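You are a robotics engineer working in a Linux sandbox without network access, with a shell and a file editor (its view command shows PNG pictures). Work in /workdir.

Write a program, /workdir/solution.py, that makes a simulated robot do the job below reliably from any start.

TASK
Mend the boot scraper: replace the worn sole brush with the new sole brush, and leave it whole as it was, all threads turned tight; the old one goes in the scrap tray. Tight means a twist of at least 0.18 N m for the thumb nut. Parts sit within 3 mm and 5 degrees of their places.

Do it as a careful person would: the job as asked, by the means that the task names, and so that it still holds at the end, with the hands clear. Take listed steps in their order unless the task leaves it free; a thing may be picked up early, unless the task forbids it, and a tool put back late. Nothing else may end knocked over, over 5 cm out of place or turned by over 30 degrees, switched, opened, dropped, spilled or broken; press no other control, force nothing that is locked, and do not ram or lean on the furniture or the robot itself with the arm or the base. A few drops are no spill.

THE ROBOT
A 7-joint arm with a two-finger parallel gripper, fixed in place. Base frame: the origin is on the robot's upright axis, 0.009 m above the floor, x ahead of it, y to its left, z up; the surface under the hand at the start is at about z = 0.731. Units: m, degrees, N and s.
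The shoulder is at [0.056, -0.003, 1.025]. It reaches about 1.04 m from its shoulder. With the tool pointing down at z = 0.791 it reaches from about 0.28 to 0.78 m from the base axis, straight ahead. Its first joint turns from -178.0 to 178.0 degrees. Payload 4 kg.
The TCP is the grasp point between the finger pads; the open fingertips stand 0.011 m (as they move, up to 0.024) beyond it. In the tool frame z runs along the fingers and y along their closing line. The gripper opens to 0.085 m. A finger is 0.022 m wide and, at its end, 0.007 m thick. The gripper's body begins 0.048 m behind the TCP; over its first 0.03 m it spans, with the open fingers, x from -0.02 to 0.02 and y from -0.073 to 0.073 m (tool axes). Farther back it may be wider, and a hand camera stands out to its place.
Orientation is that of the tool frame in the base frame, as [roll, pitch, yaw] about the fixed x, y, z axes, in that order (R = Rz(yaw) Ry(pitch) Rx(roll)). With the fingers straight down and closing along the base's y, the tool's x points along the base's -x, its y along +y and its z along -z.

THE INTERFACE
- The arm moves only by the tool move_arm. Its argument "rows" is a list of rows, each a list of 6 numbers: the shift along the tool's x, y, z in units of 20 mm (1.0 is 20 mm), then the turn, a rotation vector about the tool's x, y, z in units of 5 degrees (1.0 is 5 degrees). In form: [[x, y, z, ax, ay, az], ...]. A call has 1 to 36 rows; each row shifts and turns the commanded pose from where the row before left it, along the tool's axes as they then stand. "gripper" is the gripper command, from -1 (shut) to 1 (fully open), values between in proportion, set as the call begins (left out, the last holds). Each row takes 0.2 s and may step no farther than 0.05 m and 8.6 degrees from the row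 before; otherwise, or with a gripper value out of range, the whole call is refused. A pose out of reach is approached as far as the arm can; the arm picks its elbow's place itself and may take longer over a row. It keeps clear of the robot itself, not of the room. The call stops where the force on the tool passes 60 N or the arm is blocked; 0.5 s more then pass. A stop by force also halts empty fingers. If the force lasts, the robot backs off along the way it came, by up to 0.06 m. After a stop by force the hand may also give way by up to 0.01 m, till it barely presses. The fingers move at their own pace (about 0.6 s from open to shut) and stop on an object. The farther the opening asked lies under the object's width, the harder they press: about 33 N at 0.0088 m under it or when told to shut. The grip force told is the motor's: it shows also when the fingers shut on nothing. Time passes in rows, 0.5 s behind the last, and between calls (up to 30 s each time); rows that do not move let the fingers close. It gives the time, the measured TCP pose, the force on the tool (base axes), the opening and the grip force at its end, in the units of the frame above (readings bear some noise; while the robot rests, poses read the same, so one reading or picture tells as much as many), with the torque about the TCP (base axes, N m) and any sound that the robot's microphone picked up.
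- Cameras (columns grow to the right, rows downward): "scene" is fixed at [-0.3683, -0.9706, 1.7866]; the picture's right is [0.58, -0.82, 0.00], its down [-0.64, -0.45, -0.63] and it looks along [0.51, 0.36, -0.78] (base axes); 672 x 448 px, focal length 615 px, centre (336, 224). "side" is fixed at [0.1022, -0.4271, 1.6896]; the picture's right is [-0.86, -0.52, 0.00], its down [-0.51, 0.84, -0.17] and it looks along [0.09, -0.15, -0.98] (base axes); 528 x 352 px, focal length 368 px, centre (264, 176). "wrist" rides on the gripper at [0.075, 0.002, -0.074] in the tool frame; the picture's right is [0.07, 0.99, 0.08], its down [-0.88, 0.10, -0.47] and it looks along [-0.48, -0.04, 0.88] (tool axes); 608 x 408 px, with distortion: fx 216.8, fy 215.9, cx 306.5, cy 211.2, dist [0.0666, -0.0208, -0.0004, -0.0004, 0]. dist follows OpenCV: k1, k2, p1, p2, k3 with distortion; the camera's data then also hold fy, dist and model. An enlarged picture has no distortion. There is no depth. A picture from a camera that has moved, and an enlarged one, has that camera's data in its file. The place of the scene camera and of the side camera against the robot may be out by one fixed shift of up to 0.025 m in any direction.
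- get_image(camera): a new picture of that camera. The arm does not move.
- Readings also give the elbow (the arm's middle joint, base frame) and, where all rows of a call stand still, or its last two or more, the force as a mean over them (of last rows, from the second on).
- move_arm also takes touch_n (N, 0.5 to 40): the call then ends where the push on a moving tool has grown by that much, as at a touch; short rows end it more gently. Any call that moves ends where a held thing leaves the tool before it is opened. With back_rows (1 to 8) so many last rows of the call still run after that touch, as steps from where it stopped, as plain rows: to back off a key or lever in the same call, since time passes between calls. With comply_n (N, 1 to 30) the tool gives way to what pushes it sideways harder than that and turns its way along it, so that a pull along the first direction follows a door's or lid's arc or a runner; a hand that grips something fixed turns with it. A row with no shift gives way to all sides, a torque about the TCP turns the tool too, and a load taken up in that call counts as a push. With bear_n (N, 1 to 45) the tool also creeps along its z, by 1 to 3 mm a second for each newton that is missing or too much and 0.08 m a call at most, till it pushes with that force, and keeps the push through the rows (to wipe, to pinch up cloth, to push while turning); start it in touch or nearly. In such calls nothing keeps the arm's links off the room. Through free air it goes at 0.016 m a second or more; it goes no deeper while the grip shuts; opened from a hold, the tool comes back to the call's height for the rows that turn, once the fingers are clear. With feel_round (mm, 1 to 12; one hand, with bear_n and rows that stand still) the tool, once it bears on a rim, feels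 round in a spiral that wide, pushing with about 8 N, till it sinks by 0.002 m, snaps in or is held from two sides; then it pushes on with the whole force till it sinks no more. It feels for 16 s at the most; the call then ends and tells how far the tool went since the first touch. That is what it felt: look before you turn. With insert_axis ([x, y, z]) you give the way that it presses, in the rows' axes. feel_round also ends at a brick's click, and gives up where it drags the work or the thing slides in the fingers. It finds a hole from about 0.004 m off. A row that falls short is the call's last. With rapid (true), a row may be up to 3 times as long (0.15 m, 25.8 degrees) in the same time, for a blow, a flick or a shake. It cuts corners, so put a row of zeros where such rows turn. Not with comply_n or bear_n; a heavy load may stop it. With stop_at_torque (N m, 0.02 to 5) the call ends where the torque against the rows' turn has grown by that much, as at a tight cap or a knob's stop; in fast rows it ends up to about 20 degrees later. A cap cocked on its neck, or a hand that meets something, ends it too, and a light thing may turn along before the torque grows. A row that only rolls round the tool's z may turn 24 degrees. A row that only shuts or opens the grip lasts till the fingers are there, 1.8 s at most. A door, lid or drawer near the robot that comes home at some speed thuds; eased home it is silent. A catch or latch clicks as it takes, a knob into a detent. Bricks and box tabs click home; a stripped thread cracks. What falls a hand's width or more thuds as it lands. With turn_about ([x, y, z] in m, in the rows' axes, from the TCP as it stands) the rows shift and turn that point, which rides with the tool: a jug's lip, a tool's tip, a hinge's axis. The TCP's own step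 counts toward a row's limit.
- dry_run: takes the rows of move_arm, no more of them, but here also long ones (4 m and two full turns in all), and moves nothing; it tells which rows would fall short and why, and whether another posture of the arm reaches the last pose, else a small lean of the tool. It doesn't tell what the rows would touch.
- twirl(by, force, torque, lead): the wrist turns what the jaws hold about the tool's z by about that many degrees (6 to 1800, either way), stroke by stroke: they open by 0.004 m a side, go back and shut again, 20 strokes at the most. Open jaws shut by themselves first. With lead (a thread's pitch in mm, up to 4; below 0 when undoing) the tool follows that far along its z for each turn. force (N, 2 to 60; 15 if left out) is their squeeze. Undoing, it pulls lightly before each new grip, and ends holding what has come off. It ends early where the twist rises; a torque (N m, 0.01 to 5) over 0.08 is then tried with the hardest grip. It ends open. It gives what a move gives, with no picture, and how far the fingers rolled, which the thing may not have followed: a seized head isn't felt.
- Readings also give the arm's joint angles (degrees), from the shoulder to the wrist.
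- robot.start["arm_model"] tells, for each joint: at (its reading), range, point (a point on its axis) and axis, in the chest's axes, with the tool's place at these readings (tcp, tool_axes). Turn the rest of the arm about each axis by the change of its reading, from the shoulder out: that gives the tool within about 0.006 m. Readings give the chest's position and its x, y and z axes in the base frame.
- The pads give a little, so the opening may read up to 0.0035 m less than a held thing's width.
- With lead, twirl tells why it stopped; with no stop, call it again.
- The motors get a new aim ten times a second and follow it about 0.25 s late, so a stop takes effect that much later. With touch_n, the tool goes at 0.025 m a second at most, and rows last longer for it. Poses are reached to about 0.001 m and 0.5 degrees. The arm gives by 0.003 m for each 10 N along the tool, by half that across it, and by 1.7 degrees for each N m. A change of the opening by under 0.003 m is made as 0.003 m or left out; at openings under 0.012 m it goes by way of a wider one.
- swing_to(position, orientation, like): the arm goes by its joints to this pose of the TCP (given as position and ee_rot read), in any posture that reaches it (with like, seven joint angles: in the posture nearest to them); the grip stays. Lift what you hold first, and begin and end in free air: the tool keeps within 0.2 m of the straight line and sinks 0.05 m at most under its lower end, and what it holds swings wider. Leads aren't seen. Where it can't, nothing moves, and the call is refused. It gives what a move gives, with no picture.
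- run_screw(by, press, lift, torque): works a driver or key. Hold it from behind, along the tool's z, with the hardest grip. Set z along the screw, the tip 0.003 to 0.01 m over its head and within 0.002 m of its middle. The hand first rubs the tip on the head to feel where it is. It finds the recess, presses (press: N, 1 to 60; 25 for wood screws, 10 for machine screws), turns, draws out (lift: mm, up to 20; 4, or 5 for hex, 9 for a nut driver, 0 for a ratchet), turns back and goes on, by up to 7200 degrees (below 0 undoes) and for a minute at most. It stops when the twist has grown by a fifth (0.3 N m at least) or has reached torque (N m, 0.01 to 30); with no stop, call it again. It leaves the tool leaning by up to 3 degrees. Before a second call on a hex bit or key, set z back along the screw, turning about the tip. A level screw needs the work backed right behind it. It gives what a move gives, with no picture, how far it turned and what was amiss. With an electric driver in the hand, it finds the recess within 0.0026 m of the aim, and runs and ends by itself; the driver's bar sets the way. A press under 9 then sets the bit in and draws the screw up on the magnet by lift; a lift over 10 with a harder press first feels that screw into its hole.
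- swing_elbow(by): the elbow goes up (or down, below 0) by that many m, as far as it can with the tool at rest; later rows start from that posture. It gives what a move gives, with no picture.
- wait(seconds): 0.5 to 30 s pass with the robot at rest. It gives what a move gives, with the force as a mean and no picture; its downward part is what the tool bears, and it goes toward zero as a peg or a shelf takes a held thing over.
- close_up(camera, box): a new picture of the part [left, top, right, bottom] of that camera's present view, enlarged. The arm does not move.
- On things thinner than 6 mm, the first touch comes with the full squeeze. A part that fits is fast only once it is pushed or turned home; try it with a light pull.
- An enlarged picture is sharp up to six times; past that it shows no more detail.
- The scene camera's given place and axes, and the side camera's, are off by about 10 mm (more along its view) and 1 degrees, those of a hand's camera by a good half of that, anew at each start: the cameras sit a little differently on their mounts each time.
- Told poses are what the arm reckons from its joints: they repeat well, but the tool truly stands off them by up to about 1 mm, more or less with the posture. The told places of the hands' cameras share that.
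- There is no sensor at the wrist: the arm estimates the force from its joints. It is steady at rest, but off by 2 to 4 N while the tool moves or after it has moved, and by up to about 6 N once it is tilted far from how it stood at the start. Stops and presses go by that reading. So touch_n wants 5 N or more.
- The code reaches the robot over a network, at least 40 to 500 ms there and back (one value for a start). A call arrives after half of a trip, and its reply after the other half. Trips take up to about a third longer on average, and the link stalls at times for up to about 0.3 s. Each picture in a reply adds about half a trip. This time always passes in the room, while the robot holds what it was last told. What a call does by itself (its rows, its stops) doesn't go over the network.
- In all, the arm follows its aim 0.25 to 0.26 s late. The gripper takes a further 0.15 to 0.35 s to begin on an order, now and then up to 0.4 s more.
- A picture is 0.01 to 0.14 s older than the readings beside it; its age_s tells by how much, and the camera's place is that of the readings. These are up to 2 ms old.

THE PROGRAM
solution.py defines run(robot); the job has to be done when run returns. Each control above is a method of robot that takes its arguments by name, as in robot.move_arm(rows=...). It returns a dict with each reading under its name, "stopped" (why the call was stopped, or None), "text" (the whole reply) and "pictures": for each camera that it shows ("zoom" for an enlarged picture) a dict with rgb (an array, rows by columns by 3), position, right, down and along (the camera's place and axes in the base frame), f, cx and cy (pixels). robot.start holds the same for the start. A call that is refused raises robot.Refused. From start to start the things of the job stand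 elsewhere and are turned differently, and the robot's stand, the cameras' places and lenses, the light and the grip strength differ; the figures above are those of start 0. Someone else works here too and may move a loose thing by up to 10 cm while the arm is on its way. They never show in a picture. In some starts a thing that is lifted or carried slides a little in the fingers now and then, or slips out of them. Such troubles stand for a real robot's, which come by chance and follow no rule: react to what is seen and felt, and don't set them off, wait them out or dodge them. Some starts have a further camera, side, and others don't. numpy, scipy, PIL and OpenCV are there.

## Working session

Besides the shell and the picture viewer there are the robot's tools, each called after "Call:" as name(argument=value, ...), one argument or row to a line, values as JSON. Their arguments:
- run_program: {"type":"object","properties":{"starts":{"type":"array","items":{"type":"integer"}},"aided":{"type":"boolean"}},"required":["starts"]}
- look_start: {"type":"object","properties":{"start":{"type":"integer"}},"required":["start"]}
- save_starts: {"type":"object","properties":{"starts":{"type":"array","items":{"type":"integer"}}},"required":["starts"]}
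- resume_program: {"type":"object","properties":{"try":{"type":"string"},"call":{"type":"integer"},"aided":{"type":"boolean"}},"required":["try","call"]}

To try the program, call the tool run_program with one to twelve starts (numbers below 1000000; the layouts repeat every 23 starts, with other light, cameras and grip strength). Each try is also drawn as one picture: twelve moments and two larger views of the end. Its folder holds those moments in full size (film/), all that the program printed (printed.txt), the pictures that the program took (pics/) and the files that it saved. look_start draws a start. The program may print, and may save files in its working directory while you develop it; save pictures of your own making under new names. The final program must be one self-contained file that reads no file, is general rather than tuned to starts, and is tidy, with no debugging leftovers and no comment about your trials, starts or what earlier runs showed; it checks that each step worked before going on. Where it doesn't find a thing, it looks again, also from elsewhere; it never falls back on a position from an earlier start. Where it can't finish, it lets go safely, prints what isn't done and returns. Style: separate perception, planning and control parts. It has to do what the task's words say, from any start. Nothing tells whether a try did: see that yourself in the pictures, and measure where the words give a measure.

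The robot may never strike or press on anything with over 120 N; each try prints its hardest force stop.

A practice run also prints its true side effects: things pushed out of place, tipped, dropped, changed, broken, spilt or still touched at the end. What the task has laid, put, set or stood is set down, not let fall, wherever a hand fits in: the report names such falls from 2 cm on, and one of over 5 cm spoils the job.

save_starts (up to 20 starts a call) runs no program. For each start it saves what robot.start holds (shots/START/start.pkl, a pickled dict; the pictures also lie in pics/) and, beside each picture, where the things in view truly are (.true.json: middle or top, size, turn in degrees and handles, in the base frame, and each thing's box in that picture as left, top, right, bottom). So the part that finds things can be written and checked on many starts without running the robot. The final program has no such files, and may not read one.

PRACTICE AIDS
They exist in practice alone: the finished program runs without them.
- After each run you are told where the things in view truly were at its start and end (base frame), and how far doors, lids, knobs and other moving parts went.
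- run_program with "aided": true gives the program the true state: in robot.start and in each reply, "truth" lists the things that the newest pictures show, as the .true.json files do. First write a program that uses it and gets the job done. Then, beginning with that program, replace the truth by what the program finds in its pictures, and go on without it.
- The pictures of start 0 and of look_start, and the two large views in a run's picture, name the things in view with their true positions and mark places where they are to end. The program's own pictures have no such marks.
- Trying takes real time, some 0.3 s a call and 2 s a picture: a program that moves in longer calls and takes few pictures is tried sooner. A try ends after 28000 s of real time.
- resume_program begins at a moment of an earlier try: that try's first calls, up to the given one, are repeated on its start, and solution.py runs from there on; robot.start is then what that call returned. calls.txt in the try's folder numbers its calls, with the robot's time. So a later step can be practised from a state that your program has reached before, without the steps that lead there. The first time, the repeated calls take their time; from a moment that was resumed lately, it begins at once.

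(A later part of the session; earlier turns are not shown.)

```bash
cd /workdir && wc -l src/*.py && cat build.sh && cat src/a_head.py && cat src/z_dev.py
```

```text
  258 src/a_head.py
  518 src/b_see.py
  213 src/c_plan.py
  177 src/d_arm.py
  519 src/e_job.py
   50 src/z_dev.py
 1735 total
#!/bin/bash
cd /workdir
cat src/a_head.py src/b_see.py src/c_plan.py src/d_arm.py src/e_job.py | grep -v '^ *dbg(' > t0.py
if [ "$1" = final ]; then cp t0.py solution.py; else cat src/a_head.py src/b_see.py src/c_plan.py src/d_arm.py src/e_job.py $1 src/z_dev.py > solution.py; fi
python3 -m pyflakes t0.py 2>/dev/null; python3 -c "import ast;ast.parse(open('solution.py').read())"
"""Mend the boot scraper: swap its worn sole brush for the new one.

Parts: geometry, perception, planning, control, and the job that uses them.
Lengths are in metres and angles in radians unless a name says degrees.
"""
from contextlib import suppress
from dataclasses import dataclass
from functools import partial
from itertools import product

import cv2
import numpy as np
from scipy.ndimage import gaussian_filter
from scipy.optimize import differential_evolution, least_squares
from scipy.spatial.transform import Rotation

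# ---------------------------------------------------------------------------
# Geometry
# ---------------------------------------------------------------------------

# Shapes at scale 1; the scale of the set at hand is measured. In a thing's own
# frame x runs along its length, y across it and z up from its foot.
PLATE_HALF = np.array([0.130, 0.105])
PLATE_THICK = 0.008
PLATE_ROUNDING = 0.001
WALL_HALF_LENGTH = 0.057
WALL_INNER = 0.058
WALL_HEIGHT = 0.100
STUD_X = 0.102
STUD_RADIUS = 0.004
STUD_TIP_RADIUS = 0.003
STUD_CHAMFER = 0.0017
STUD_TOP = 0.0355
THREAD_PITCH = 0.00125
BRUSH_HALF = np.array([0.120, 0.026])
WOOD_THICK = 0.018
BRISTLE_HALF = np.array([0.064, 0.023])
BRUSH_HEIGHT = 0.044
BORE_RADIUS = 0.00493
NUT_RADIUS = 0.0145
NUT_FACE_RADIUS = 0.01303
NUT_HEIGHT = 0.020
TRAY_HALF = np.array([0.145, 0.0525])
TRAY_HEIGHT = 0.028
TRAY_FLOOR = 0.004
TRAY_SIDE = 0.003
USUAL_SCALE = 0.96
USUAL_TABLE_Z = 0.74
TIGHT_NUT_TOP = PLATE_THICK + WOOD_THICK + NUT_HEIGHT
NEAR, FAR = -1, 1

LOW_TRAVEL = WALL_HEIGHT + 0.05
HIGH_TRAVEL = 0.26
FULL_OPENING = 0.085
FINGER_HALF_WIDTH = 0.011

UP = np.array([0.0, 0.0, 1.0])


def turn(vector):
    return Rotation.from_rotvec(np.asarray(vector, float)).as_matrix()


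def turn_vector(matrix):
    return Rotation.from_matrix(matrix).as_rotvec()


def wrap(angle):
    return (angle + np.pi) % (2 * np.pi) - np.pi


def unit(vectors):
    return vectors / np.maximum(np.linalg.norm(vectors, axis=-1, keepdims=True), 1e-12)


@dataclass(frozen=True)
class Pose:
    """A rigid frame: its origin and, as columns, its axes."""
    p: np.ndarray
    R: np.ndarray

    @staticmethod
    def level(x, y, z, yaw):
        return Pose(np.array([x, y, z], float), turn(yaw * UP))

    @property
    def yaw(self):
        return float(np.arctan2(self.R[1, 0], self.R[0, 0]))

    @property
    def roll(self):
        return float(np.arctan2(self.R[2, 1], self.R[2, 2]))

    @property
    def inverse(self):
        return Pose(-self.R.T @ self.p, self.R.T)

    def __mul__(self, other):
        return Pose(self.p + self.R @ other.p, self.R @ other.R)

    def at(self, points):
        return np.asarray(points, float) @ self.R.T + self.p

    def local(self, points):
        return (np.asarray(points, float) - self.p) @ self.R

    def shifted(self, shift):
        return Pose(self.p + shift, self.R)

    def at_height(self, z):
        return self.shifted((z - self.p[2]) * UP)

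    def nudged(self, twist):
        """This frame after a shift and a turn (six numbers) in its own axes."""
        return self * Pose(np.asarray(twist[:3], float), turn(twist[3:]))

    def rolled(self, angle):
        return self.nudged([0, 0, 0, angle, 0, 0])

    def backed(self, distance):
        return self.shifted(-distance * self.R[:, 2])

    def twist_to(self, other):
        step = self.inverse * other
        return np.concatenate([step.p, turn_vector(step.R)])


IDENTITY = Pose(np.zeros(3), np.eye(3))
END_FOR_END = Pose.level(0, 0, 0, np.pi)


@dataclass(frozen=True)
class Block:
    """A box that stands on the origin of its frame."""
    pose: Pose
    half: np.ndarray
    height: float

    @property
    def points(self):
        """Points along its upper and lower edges."""
        run = np.linspace(-1, 1, 15)
        ring = np.array([*product(run, (-1, 1)), *product((-1, 1), run)]) * self.half
        return self.pose.at([[x, y, z] for (x, y), z in product(ring, (0, self.height))])

    def gap(self, points):
        """The distance to the nearest of these points; below zero if one is inside."""
        beyond = abs(self.pose.local(points) - self.height / 2 * UP) - [*self.half, self.height / 2]
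        return float((np.linalg.norm(np.maximum(beyond, 0), axis=1) + np.minimum(beyond.max(1), 0)).min())


def fingertip_depth(opening):
    """How far the fingertips stand beyond the TCP; they swing out as the jaws shut."""
    sideways = 0.0375 - (FULL_OPENING - opening) / 2
    return float(np.sqrt(0.057 ** 2 - sideways ** 2) - 0.032)


def ridge(corners):
    return np.vstack([np.linspace(a, b, 7) for a, b in zip(corners, corners[1:])])


def finger_parts(opening):
    """Points on the outside of each finger and each set of links, in the tool's frame."""
    half, tip = opening / 2, fingertip_depth(opening)
    finger = ridge([(0.011, half, tip - 0.037), (0.011, half, tip), (0, half + 0.004, tip),
                    (0.011, half + 0.007, tip), (0.012, half + 0.009, tip - 0.037)])
    links = ridge([(0.02, 0.008, -0.075), (0.02, half + 0.003, tip - 0.045), (0.012, half + 0.009, tip - 0.03),
                   (0.014, half + 0.031, tip - 0.05), (0.014, 0.068, -0.07), (0.02, 0.068, -0.09)])
    return [np.vstack([part * [1, side, 1], part * [-1, side, 1]]) for part in (finger, links) for side in (1, -1)]


def hand_points(opening):
    """Points on the outside of the whole hand with its camera, in the tool's frame."""
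    body = ridge([(0.056, 0.023, -0.084), (0.095, 0.023, -0.062), (0.11, 0.023, -0.09), (0.04, 0.04, -0.15),
                  (0.035, 0.04, -0.085), (-0.035, 0.04, -0.085), (-0.04, 0.04, -0.2)])
    return np.vstack([*finger_parts(opening), body, body * [1, -1, 1]])


class Bench:
    """What is known of the things on the table.

    The nuts' tops are in the plate's frame. stray is where a brush was last
    known to be, from when it is lifted until it lies in a proper place.
    """

    def __init__(self):
        self.scale = USUAL_SCALE
        self.plate = self.tray = self.new_brush = self.stray = None
        self.nut_tops = {}

    @property
    def table_z(self):
        return float(self.plate.p[2])

    @property
    def travel_z(self):
        return self.table_z + (HIGH_TRAVEL if self.stray else LOW_TRAVEL)

    @property
    def seat(self):
        """The pose of a sole brush that sits on the scraper."""
        return self.plate.shifted(self.scale * PLATE_THICK * UP)

    @property
    def tray_floor(self):
        return self.tray.shifted(self.scale * TRAY_FLOOR * UP)

    def on_stud(self, end, height):
        return self.plate.at(self.scale * np.array([end * STUD_X, 0, height]))

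    def block(self, pose, half, height, middle=(0, 0)):
        return Block(pose * Pose.level(*self.scale * np.asarray(middle), 0, 0),
                     self.scale * np.asarray(half), self.scale * height)

    def walls(self):
        """The scraper's two side brushes."""
        middle, half = (PLATE_HALF[1] + WALL_INNER) / 2, (PLATE_HALF[1] - WALL_INNER) / 2
        return [self.block(self.plate, (WALL_HALF_LENGTH, half), WALL_HEIGHT, (0, side * middle))
                for side in (1, -1)]

    def nuts(self):
        return [self.block(self.plate, (NUT_RADIUS, NUT_RADIUS), top[2] / self.scale, top[:2] / self.scale)
                for top in self.nut_tops.values()]

    def obstacles(self):
        """The table, the scraper, the nuts and the tray's sides."""
        table = Block(self.plate.shifted(-UP), np.ones(2), 1.0)
        studs = [self.block(self.plate, (STUD_RADIUS, STUD_RADIUS), STUD_TOP, (end * STUD_X, 0))
                 for end in (NEAR, FAR)]
        sides = [self.block(self.tray, np.where(way, TRAY_SIDE / 2, TRAY_HALF), TRAY_HEIGHT,
                            way * (TRAY_HALF - TRAY_SIDE / 2)) for way in np.vstack([np.eye(2), -np.eye(2)])]
        return [table, self.block(self.plate, PLATE_HALF, PLATE_THICK), *self.walls(), *studs, *self.nuts(), *sides]

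    def brush_blocks(self, brush):
        return [self.block(brush, BRUSH_HALF, WOOD_THICK), self.block(brush, BRISTLE_HALF, BRUSH_HEIGHT)]

    def brush_points(self, brush):
        return np.vstack([block.points for block in self.brush_blocks(brush)])

    def resting(self, brush, z):
        """The brush raised or lowered till its lowest point is at a height."""
        return brush.shifted((z - self.brush_points(brush)[:, 2].min()) * UP)

    def nut_top(self, end):
        return self.plate.at(self.nut_tops[end])

    def note_nut(self, end, top):
        self.nut_tops[end] = self.plate.local(top)

    def nut_is_on_stud(self, end):
        return np.linalg.norm(self.nut_tops[end][:2] - [end * self.scale * STUD_X, 0]) < 0.006

    def is_seated(self, brush):
        return abs(self.brush_points(brush) - self.brush_points(self.seat)).max() < 0.003

    def is_in_tray(self, brush):
        wood = self.tray.local(self.brush_blocks(brush)[0].points)
        return bool(np.all(abs(wood) < self.scale * np.array([*TRAY_HALF, TRAY_HEIGHT])))


# ---- development wrapper ----
import pickle as _pk, time as _time, traceback as _tb, sys as _sys
_run = run
class _Proxy:
    def __init__(s, robot):
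        s._r = robot; s.start = robot.start; s.Refused = robot.Refused; s._log = [('start', {}, robot.start, '')]; s._t0=_time.time(); s._seen=[]; s._f=open('trace.txt','w')
    def __getattr__(s, name):
        f = getattr(s._r, name)
        def g(**kw):
            where = '/'.join(fr.name for fr in _tb.extract_stack()[:-1] if fr.filename.endswith('solution.py') and fr.name not in ('run','move','go','<listcomp>','attempt','carry_out','view'))
            r = f(**kw); s._log.append((name, kw, r, where))
            k = {a: (len(b) if a == 'rows' else round(b,3) if isinstance(b,float) else b) for a, b in kw.items()}
            t = '%d w%.0f %s %s %s' % (len(s._log) - 1, _time.time()-s._t0, where, name, k)
            if 'position' in r: t += ' t%s %s %s F%s M%s w%s g%s j%s %s' % (r['time_s'], r['position'], r['ee_rot'], r.get('mean force',r['ft_force']), r['moment'], r['grip_width'], r['grasp_force'], [round(x) for x in r['joint angles']], (r['stopped'] or '')[:70])
            ex=[l for l in r['text'].split('\n') if l.split(':')[0] not in ('time_s','position','ee_rot','ft_force','moment','grip_width','grasp_force','joint angles','elbow','chest position','chest axes','mean force','taken') and not l.startswith(('joints allow','stopped')) and 'times; it has' not in l]
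            if ex: t+=' EXTRA '+str(ex)
            s._f.write(t + '\n')
            tr = r.get('truth') or []
            if isinstance(tr, dict): tr = tr['things']
            for x in (tr if r.get('pictures') else []):
                if x['name'] in ('thumb nut','boot scraper','worn sole brush','new sole brush','scrap tray') and ('centre' in x) != (x['name']=='scrap tray'):
                    d = '%s %s y%s t%s %s' % (x['name'], x.get('centre', x.get('top')), x['yaw'], x.get('tilt'), x.get('foot_top_z'))
                    if d not in s._seen[-8:]: s._seen.append(d); s._f.write('   TRUE ' + d + '\n')
            s._f.flush()
            return r
        return g
class _Tee:
    def __init__(s,f): s.f=f; s.o=_sys.stdout
    def write(s,t): s.f.write(t); s.o.write(t)
    def flush(s): s.o.flush()
def _fmt(x):
    return 'P%s r%s' % (np.round(x.p,4).tolist(), np.round(Rotation.from_matrix(x.R).as_euler('xyz',degrees=True),2).tolist()) if isinstance(x,Pose) else x
def dbg(*a):
    a=[_fmt(x) for x in a]
    _P._f.write('## '+' '.join(str(np.round(x,4).tolist()) if isinstance(x,(np.ndarray,float)) else str(x) for x in a)+'\n')
def run(robot):
    global _P
    _P = _Proxy(robot); _sys.stdout=_Tee(_P._f)
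    try:
        _run(_P)
    except SystemExit:
        print('dev exit')
    finally:
        _sys.stdout=_sys.stdout.o
        for n, kw, r, w in _P._log:
            for p in (r.get('pictures') or {}).values():
                p['rgb'] = cv2.imencode('.png', np.asarray(p['rgb']))[1]
        _pk.dump(_P._log, open('log.pkl', 'wb')); print('wall %.0f s, %d calls' % (_time.time()-_P._t0, len(_P._log)))
```

```bash
cd /workdir && cat src/c_plan.py src/d_arm.py
```

```text
# ---------------------------------------------------------------------------
# Planning
# ---------------------------------------------------------------------------

NUT_OPENING = 0.046
NUT_GRIP_ABOVE = 0.009
NUT_LOOK_ABOVE = 0.036
BRUSH_PLAY = 0.016
RUN_IN = 0.06
NEAREST_WRIST = 0.28
BLOCKED = 1.0
TIPPING_ROLLS = {0: [0], 1: [45], -1: [-45], 2: [128, -128], -2: [128, -128]}


def tool_axes(yaw, lean_degrees=0.0):
    """Fingers down with the camera toward yaw; a lean points the fingers that way too."""
    return turn(yaw * UP) @ np.diag([1.0, -1.0, -1.0]) @ turn([0, np.radians(lean_degrees), 0])


def quarter_rolls(brush):
    """0 for a brush with its bristles up, 1 or -1 on its side, 2 or -2 on its bristles."""
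    return round(brush.roll / (np.pi / 2))


@dataclass(frozen=True)
class Hold:
    """Where the fingertips may take a brush, measured from the middle of its wood."""
    width: float
    lowest: float
    backs: tuple
    rolls: tuple = (0,)
    dislike: float = 0.0


BRUSH_HOLDS = [
    [Hold(2 * BRUSH_HALF[1], -0.0057, (0.062, 0.03, 0.074, 0.086, 0.098)),
     Hold(2 * BRISTLE_HALF[1], 0.017, (0.0, 0.025, 0.045), (0, -10, 10, -20, 20), 0.03)],
    [Hold(WOOD_THICK, 0.002, (0.08, 0.09, 0.1))],
    [Hold(2 * BRUSH_HALF[1], -0.01, (0.03, 0.062, 0.08, 0.098))],
]


@dataclass(frozen=True)
class Transfer:
    """A way to move a brush: its two poses, the tool's pose in its frame and the width held."""
    start: Pose
    goal: Pose
    grip: Pose
    width: float
    cost: float


class Planner:
    """Chooses tool poses that the arm reaches."""

    def __init__(self, start):
        model = start["arm_model"]
        chest = Pose(np.array(start["chest position"], float), np.array(start["chest axes"], float).T)
        joints = chest.at(model["point"])
        tool = read_pose(start)
        self.shoulder = np.array([*joints[0][:2], joints[1][2]])
        self.wrist = tool.local(joints[5])
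        self.stretch = np.linalg.norm(joints[3] - joints[1]) + np.linalg.norm(joints[5] - joints[3])
        self.camera = tool.inverse * View(start["pictures"]["wrist"]).told

    def bearing(self, point):
        x, y = (point - self.shoulder)[:2]
        return float(np.arctan2(y, x))

    def outward(self, pose):
        """The same place of a thing with two like ends, with its x away from the robot."""
        if np.cos(pose.yaw - self.bearing(pose.p)) >= 0:
            return pose
        return pose * END_FOR_END

    def spare(self, tool):
        """How much farther the arm could stretch at this tool pose."""
        return float(self.stretch - np.linalg.norm(tool.at(self.wrist) - self.shoulder))

    def within_reach(self, tool, spare=0.02):
        """The pose moved toward the robot, or away from it, as far as reach demands."""
        arm = tool.at(self.wrist) - self.shoulder
        limits = np.sqrt(np.maximum(np.square([NEAREST_WRIST + spare, self.stretch - spare]) - arm[2] ** 2, 0.01))
        level = arm * (1 - UP)
        return tool.shifted(unit(level) * np.clip(np.linalg.norm(level), *limits) - level)

    def gaze(self, point, axes, distance, lowest):
        """A tool pose from which the hand camera sees a point clear of the fingers."""
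        sight = self.camera.at(distance * unit(np.array([0.0, -0.17, 1.0])))
        tool = Pose(point - axes @ sight, axes)
        return self.within_reach(tool.at_height(max(tool.p[2], lowest)))

    def overview(self, point, swing_degrees=0.0):
        axes = tool_axes(self.bearing(point) + np.radians(swing_degrees), 20)
        return self.gaze(point, axes, 0.42, point[2] + 0.3)

    def calibration_poses(self, plate):
        """Views of the scraper with the hand turned and leant in different ways."""
        middle, lowest = plate.at([0, 0, BRUSH_HEIGHT]), plate.p[2] + WALL_HEIGHT + 0.055
        ahead = self.bearing(middle)
        ahead += np.clip(wrap(plate.yaw - ahead), -0.5, 0.5)
        views = [(0, 35, 0.28), (-85, 25, 0.23), (-100, 0, 0.22), (0, 0, 0.27), (100, 0, 0.22), (85, 25, 0.23)]
        return [self.gaze(middle, tool_axes(ahead + np.radians(swing), lean), distance, lowest)
                for swing, lean, distance in views]

    def lookouts(self, point):
        """Poses high above a point on the table that see it from different sides."""
        yaw = self.bearing(point)
        above = self.gaze(point, tool_axes(yaw, 20), 0.36, point[2] + HIGH_TRAVEL)
        return [self.within_reach(Pose(above.p + turn(yaw * UP) @ [ahead, aside, 0], tool_axes(yaw, lean)), 0.06)
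                for ahead, aside, lean in ((0.04, 0, 20), (-0.02, 0.17, 20), (-0.15, 0, 30), (-0.02, -0.17, 20))]

    def trouble(self, tool, hand, blocks):
        """Zero for a pose in easy reach and well clear of the blocks; over BLOCKED if it cannot be taken."""
        spare, points = self.spare(tool), tool.at(hand)
        gaps = np.array([block.gap(points) for block in blocks])
        margins = np.array([spare - 0.003, self.stretch - spare - NEAREST_WRIST, *gaps])
        return float(np.maximum(0.009 - margins, 0).sum() + 10 * np.maximum(0.0025 - margins, 0).sum()
                     + BLOCKED * (margins.min() < 0.001))

    def loose_nut_grip(self, bench, tops):
        """The best upright pose for holding a nut that stands at one of these places."""
        hand, blocks = hand_points(NUT_OPENING), bench.walls() + bench.brush_blocks(bench.seat)
        tools = [Pose(top + NUT_GRIP_ABOVE * UP, tool_axes(self.bearing(top) + swing))
                 for top, swing in product(tops, np.radians(np.arange(-155, 156, 5)))]
        return min(tools, key=lambda tool: self.trouble(tool, hand, blocks)
                   + 0.01 * abs(bench.plate.local(tool.at(self.camera.p))[1]))

    def nut_grip(self, bench, end):
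        if bench.nut_is_on_stud(end):
            return Pose(bench.nut_top(end) + NUT_GRIP_ABOVE * UP, tool_axes(bench.plate.yaw))
        return self.loose_nut_grip(bench, [bench.nut_top(end)])

    def parking_grip(self, bench, end):
        """The tool pose that stands a nut on a free corner of the plate."""
        corners = [[end * 0.1, side * 0.075, PLATE_THICK + NUT_HEIGHT] for side in (1, -1)]
        return self.loose_nut_grip(bench, bench.plate.at(bench.scale * np.array(corners)))

    def brush_grips(self, scale, quarters, askew):
        """Ways to hold a brush toward its near end: (tool in the brush's frame, width, awkwardness).

        The hand does not fit between the side brushes, so it may lean in from that end.
        """
        middle = Pose.level(0, 0, scale * WOOD_THICK / 2, 0).rolled(-quarters * np.pi / 2)
        for hold in BRUSH_HOLDS[abs(quarters)]:
            width = scale * hold.width
            for lean, back, roll in product(range(0, 61, 5), hold.backs, hold.rolls if askew else [0]):
                tip = Pose.level(-back, 0, hold.lowest + FINGER_HALF_WIDTH * np.sin(np.radians(lean)), 0)
                tool = tip.rolled(np.radians(roll)) * Pose(np.zeros(3), tool_axes(0, lean))
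                yield (middle * tool.backed(fingertip_depth(width)), width,
                       hold.dislike + 2e-4 * abs(lean - 26) + 0.1 * abs(back - hold.backs[0]) + 0.005 * abs(roll))

    def landings(self, bench, place, quarters):
        """Poses in which to let a brush go: flat on a place, or so that it tips toward upright there."""
        for roll in np.radians(TIPPING_ROLLS[quarters]):
            points = bench.brush_points(IDENTITY.rolled(roll))
            _, y, z = points[np.argmin(points[:, 2])]
            yield place * Pose.level(0, -y - 0.022 * np.sign(roll) if roll else 0, -z, 0).rolled(roll)

    def transfer(self, bench, brush, places, askew=False):
        """The best way to take a brush to one of these level places; the first is liked best."""
        blocks, best = bench.obstacles(), Transfer(brush, brush, IDENTITY, 0.0, np.inf)
        for start in (self.outward(brush), self.outward(brush) * END_FOR_END):
            quarters = quarter_rolls(start)
            goals = [(goal, 0.2 * np.linalg.norm(place.p - places[0].p) + 0.01 * abs(wrap(goal.yaw - start.yaw))
                      + BLOCKED * (min(block.gap(bench.brush_points(goal)) for block in blocks) < -0.002))
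                     for place in places for goal in self.landings(bench, place, quarters)]
            for grip, width, awkwardness in self.brush_grips(bench.scale, quarters, askew):
                hand = hand_points(width + BRUSH_PLAY)
                hand = np.vstack([hand - share * RUN_IN * UP for share in (0, 0.5, 1)])
                taking = awkwardness + self.trouble(start * grip, hand, blocks)
                for goal, detour in goals:
                    if taking + detour < best.cost:
                        cost = taking + detour + self.trouble(goal * grip, hand, blocks)
                        best = min(best, Transfer(start, goal, grip, width, cost), key=lambda way: way.cost)
        return best

    def spare_places(self, bench):
        """Free places at which the new brush is easy to take: where it lay, or a little nearer."""
        brush, blocks = bench.new_brush, bench.obstacles()
        backs = np.linspace(0, max(bench.plate.local(brush.p)[0], 0) + 0.03, 4)
        inward = unit((self.shoulder - brush.p) * (1 - UP))
        aside = bench.plate.R[:, 1] * np.sign(bench.plate.local(brush.p)[1])
        places = [brush.shifted(shift - back * brush.R[:, 0])
                  for back, shift in product(backs, (0.0, 0.02 * inward, 0.045 * inward, 0.015 * aside))]
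        grip = Pose(np.array([-0.1, 0, 0.027]), tool_axes(0, 40))
        hand = hand_points(2 * bench.scale * BRUSH_HALF[1] + BRUSH_PLAY)
        return [place for place in places if self.trouble(place * grip, hand, blocks) < 0.03] or places

    def carry_height(self, bench, start, goal):
        """The height at which a brush clears everything between two poses."""
        swept = np.vstack(np.linspace(bench.brush_points(start), bench.brush_points(goal), 25))
        swept[:, 2] = bench.table_z
        return 0.014 + max(block.pose.p[2] + block.height for block in bench.obstacles() if block.gap(swept) < 0.014)

    def scraper_shift(self, bench):
        """The slide over the table that brings the far stud within reach of an upright hand."""
        over_stud = Pose(bench.on_stud(FAR, TIGHT_NUT_TOP) + 0.06 * UP, tool_axes(0))
        if self.spare(over_stud) > 0.004:
            return np.zeros(3)
        rim = bench.block(bench.plate, PLATE_HALF, PLATE_THICK).points
        others = [bench.block(bench.tray, TRAY_HALF, TRAY_HEIGHT), *bench.brush_blocks(bench.new_brush)]

        def cost(shift):
            swept = np.vstack([rim + share * shift for share in (0.25, 0.5, 0.75, 1)])
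            crowding = max(0.008 - min(block.gap(swept) for block in others), 0)
            lacking = max(0.015 - self.spare(over_stud.shifted(shift)), 0)
            return np.linalg.norm(shift) + abs(shift @ bench.plate.R[:, 1]) + 5 * crowding + 10 * lacking

        return min((turn((bench.plate.yaw + swing) * UP) @ [-length, 0, 0] for swing, length
                    in product(np.radians(np.arange(-30, 31, 10)), np.arange(0.01, 0.2, 0.004))), key=cost)


# ---------------------------------------------------------------------------
# Control
# ---------------------------------------------------------------------------

STILL = [0.0] * 6
ROW_UNITS = np.array([0.02] * 3 + [np.radians(5)] * 3)


class Failed(Exception):
    """A step did not work out."""


def read_pose(reply):
    return Pose(np.array(reply["position"], float),
                Rotation.from_euler("xyz", reply["ee_rot"], degrees=True).as_matrix())


def grip_command(opening):
    return float(np.clip(2 * opening / FULL_OPENING - 1, -1, 1))


class Arm:
    """Moves the robot and takes its pictures.

    aim estimates the pose that the motors were last told, since rows count from there.
    """

    def __init__(self, robot, planner):
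        self.robot, self.planner = robot, planner
        self.reading = robot.start
        self.aim = self.pose
        self.mount = IDENTITY
        self.lens = View(robot.start["pictures"]["wrist"])

    @property
    def pose(self):
        return read_pose(self.reading)

    @property
    def opening(self):
        return float(self.reading["grip_width"])

    @property
    def holding(self):
        return self.reading["grasp_force"] > 5 and self.opening > 0.008

    def wrist_turn(self, target):
        """The turn about the upright toward a target that keeps the last joint in its range."""
        here, bearing = self.aim, self.planner.bearing
        if abs(wrap(target.yaw - here.yaw)) < 0.2:
            return wrap(target.yaw - here.yaw)
        last_joint = np.radians(self.reading["joint angles"][-1])
        wound = last_joint + wrap(here.yaw - bearing(here.p) - last_joint)
        return wrap(target.yaw - bearing(target.p)) - wound + wrap(bearing(target.p) - bearing(here.p))

    def path(self, target, step):
        here, swing = self.aim, self.wrist_turn(target)
        lean = turn_vector(here.R.T @ turn(-swing * UP) @ target.R)
        degrees = np.degrees(np.hypot(swing, np.linalg.norm(lean)))
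        count = int(max(np.linalg.norm(target.p - here.p) / step, degrees / 7)) + 1
        paces = np.ones(count) if count < 3 else np.array([0.5, *np.ones(count - 1), 0.5, 0.0])
        return [self.planner.within_reach(Pose(here.p + share * (target.p - here.p),
                                           turn(share * swing * UP) @ here.R @ turn(share * lean)), 0.003)
                for share in np.cumsum(paces) / paces.sum()]

    def send(self, rows, **options):
        """Run rows; gives why they were stopped, or None."""
        held = self.holding
        self.reading = self.robot.move_arm(rows=rows, **options)
        self.aim = self.pose
        if held and not self.holding:
            raise Failed("the thing slipped out of the fingers")
        return self.reading["stopped"]

    def move(self, target, step=0.035, **options):
        """Go straight to a pose; gives why the move was stopped, or None."""
        if self.planner.spare(target) < 0:
            raise Failed("a pose is out of reach")
        path = [self.aim, *self.path(target, step)]
        rows = [(a.twist_to(b) / ROW_UNITS).tolist() for a, b in zip(path, path[1:])]
        for first in range(0, len(rows), 36):
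            if self.send(rows[first:first + 36], **options):
                return self.reading["stopped"]
        lag = path[-1].twist_to(self.pose)
        self.aim = path[-1].nudged(0.35 * lag)
        return None

    def go(self, target, **options):
        """A move that should meet nothing."""
        stopped = self.move(target, **options)
        if stopped or np.linalg.norm(self.pose.p - target.p) > 0.01:
            raise Failed(f"the arm did not get to its pose ({stopped or 'out of reach'})")

    def creep(self, target, touch_n=8):
        self.go(target, step=0.005, touch_n=touch_n)

    def rise(self, z, **options):
        if self.aim.p[2] < z - 0.002:
            self.go(self.planner.within_reach(self.aim.at_height(z), 0.004), **options)

    def travel(self, target, height, **options):
        """Go up to a height, across, and straight down to a pose."""
        self.rise(height)
        self.go(self.planner.within_reach(target.at_height(max(height, target.p[2])), 0.004), **options)
        if target.p[2] < height:
            self.go(target, step=0.02)

    def unwind(self, target):
        """If the elbow stands out sideways, swing to a high pose with the elbow above the arm."""
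        if abs(self.reading["joint angles"][2]) > 45:
            self.rise(target.p[2])
            bearing = self.planner.bearing(target.p)
            posture = np.degrees([bearing, 0.35, 0, 1.5, 0, 1.3, wrap(target.yaw - bearing)])
            angles = Rotation.from_matrix(target.R).as_euler("xyz", degrees=True)
            self.reading = self.robot.swing_to(position=target.p.tolist(), orientation=angles.tolist(),
                                               like=posture.tolist())
            self.aim = self.pose

    def touch_down(self, target, margin=0.004):
        """Lower the tool till it touches near a pose; gives how far above the pose that was."""
        stopped = None
        if self.aim.p[2] > target.p[2] + 2 * margin:
            stopped = self.move(target.shifted(margin * UP), step=0.004, touch_n=7)
        stopped = stopped or self.move(target.shifted(-2 * margin * UP), step=0.001, touch_n=6)
        if not stopped:
            raise Failed("no touch was felt")
        return float(self.pose.p[2] - target.p[2])

    def set_opening(self, opening):
        self.reading = self.robot.move_arm(rows=[STILL], gripper=grip_command(opening))

    def settle(self):
        self.reading = self.robot.move_arm(rows=[STILL])

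    def release(self, opening, distance):
        """Open the fingers and draw them back along their length."""
        self.set_opening(opening)
        self.go(self.planner.within_reach(self.aim.backed(distance), 0.004), step=0.01)

    def grip(self, width):
        self.set_opening(0.0)
        self.settle()
        if abs(self.opening - width) > 0.004:
            raise Failed(f"the fingers shut to {self.opening * 1000:.0f} mm, not {width * 1000:.0f} mm")

    def press_and_turn(self, degrees, force):
        """Bear on what is under the tool while turning about its axis."""
        rows = [STILL] * 3 + [[0, 0, 0, 0, 0, 2]] * (degrees // 10)
        self.send(rows, bear_n=force, **({"stop_at_torque": 0.4} if degrees else {}))

    def twirl(self, degrees, torque):
        """Run a nut along its thread; gives why that ended, or "" if it may go on."""
        lead = 1000 * THREAD_PITCH * (USUAL_SCALE if degrees > 0 else -0.8)
        self.reading = self.robot.twirl(by=degrees, lead=lead, force=20, torque=torque)
        self.aim = self.pose
        return self.reading["stopped"] or ""

    def look(self):
        view = View(self.robot.get_image(camera="wrist")["pictures"]["wrist"], self.mount)
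        for part in finger_parts(self.opening):
            view.hide(self.pose.at(part))
        return view

    def zoom(self, point, radius):
        """An enlarged hand picture round a point, or None if the point is out of view."""
        lens = self.lens
        lens.told, lens.mount = self.pose * self.planner.camera, self.mount
        if not lens.shows(point, 6):
            return None
        rim = lens.project(arc(point, radius, 12).points)
        low, high = rim.min(0), rim.max(0)
        half = lens.size * np.clip(((high - low) / lens.size).max(), 1 / 6, 0.9) / 2
        middle = np.clip((low + high) / 2, half, lens.size - half)
        box = [int(round(edge)) for edge in (*(middle - half), *(middle + half))]
        return View(self.robot.close_up(camera="wrist", box=box)["pictures"]["zoom"], self.mount)
```

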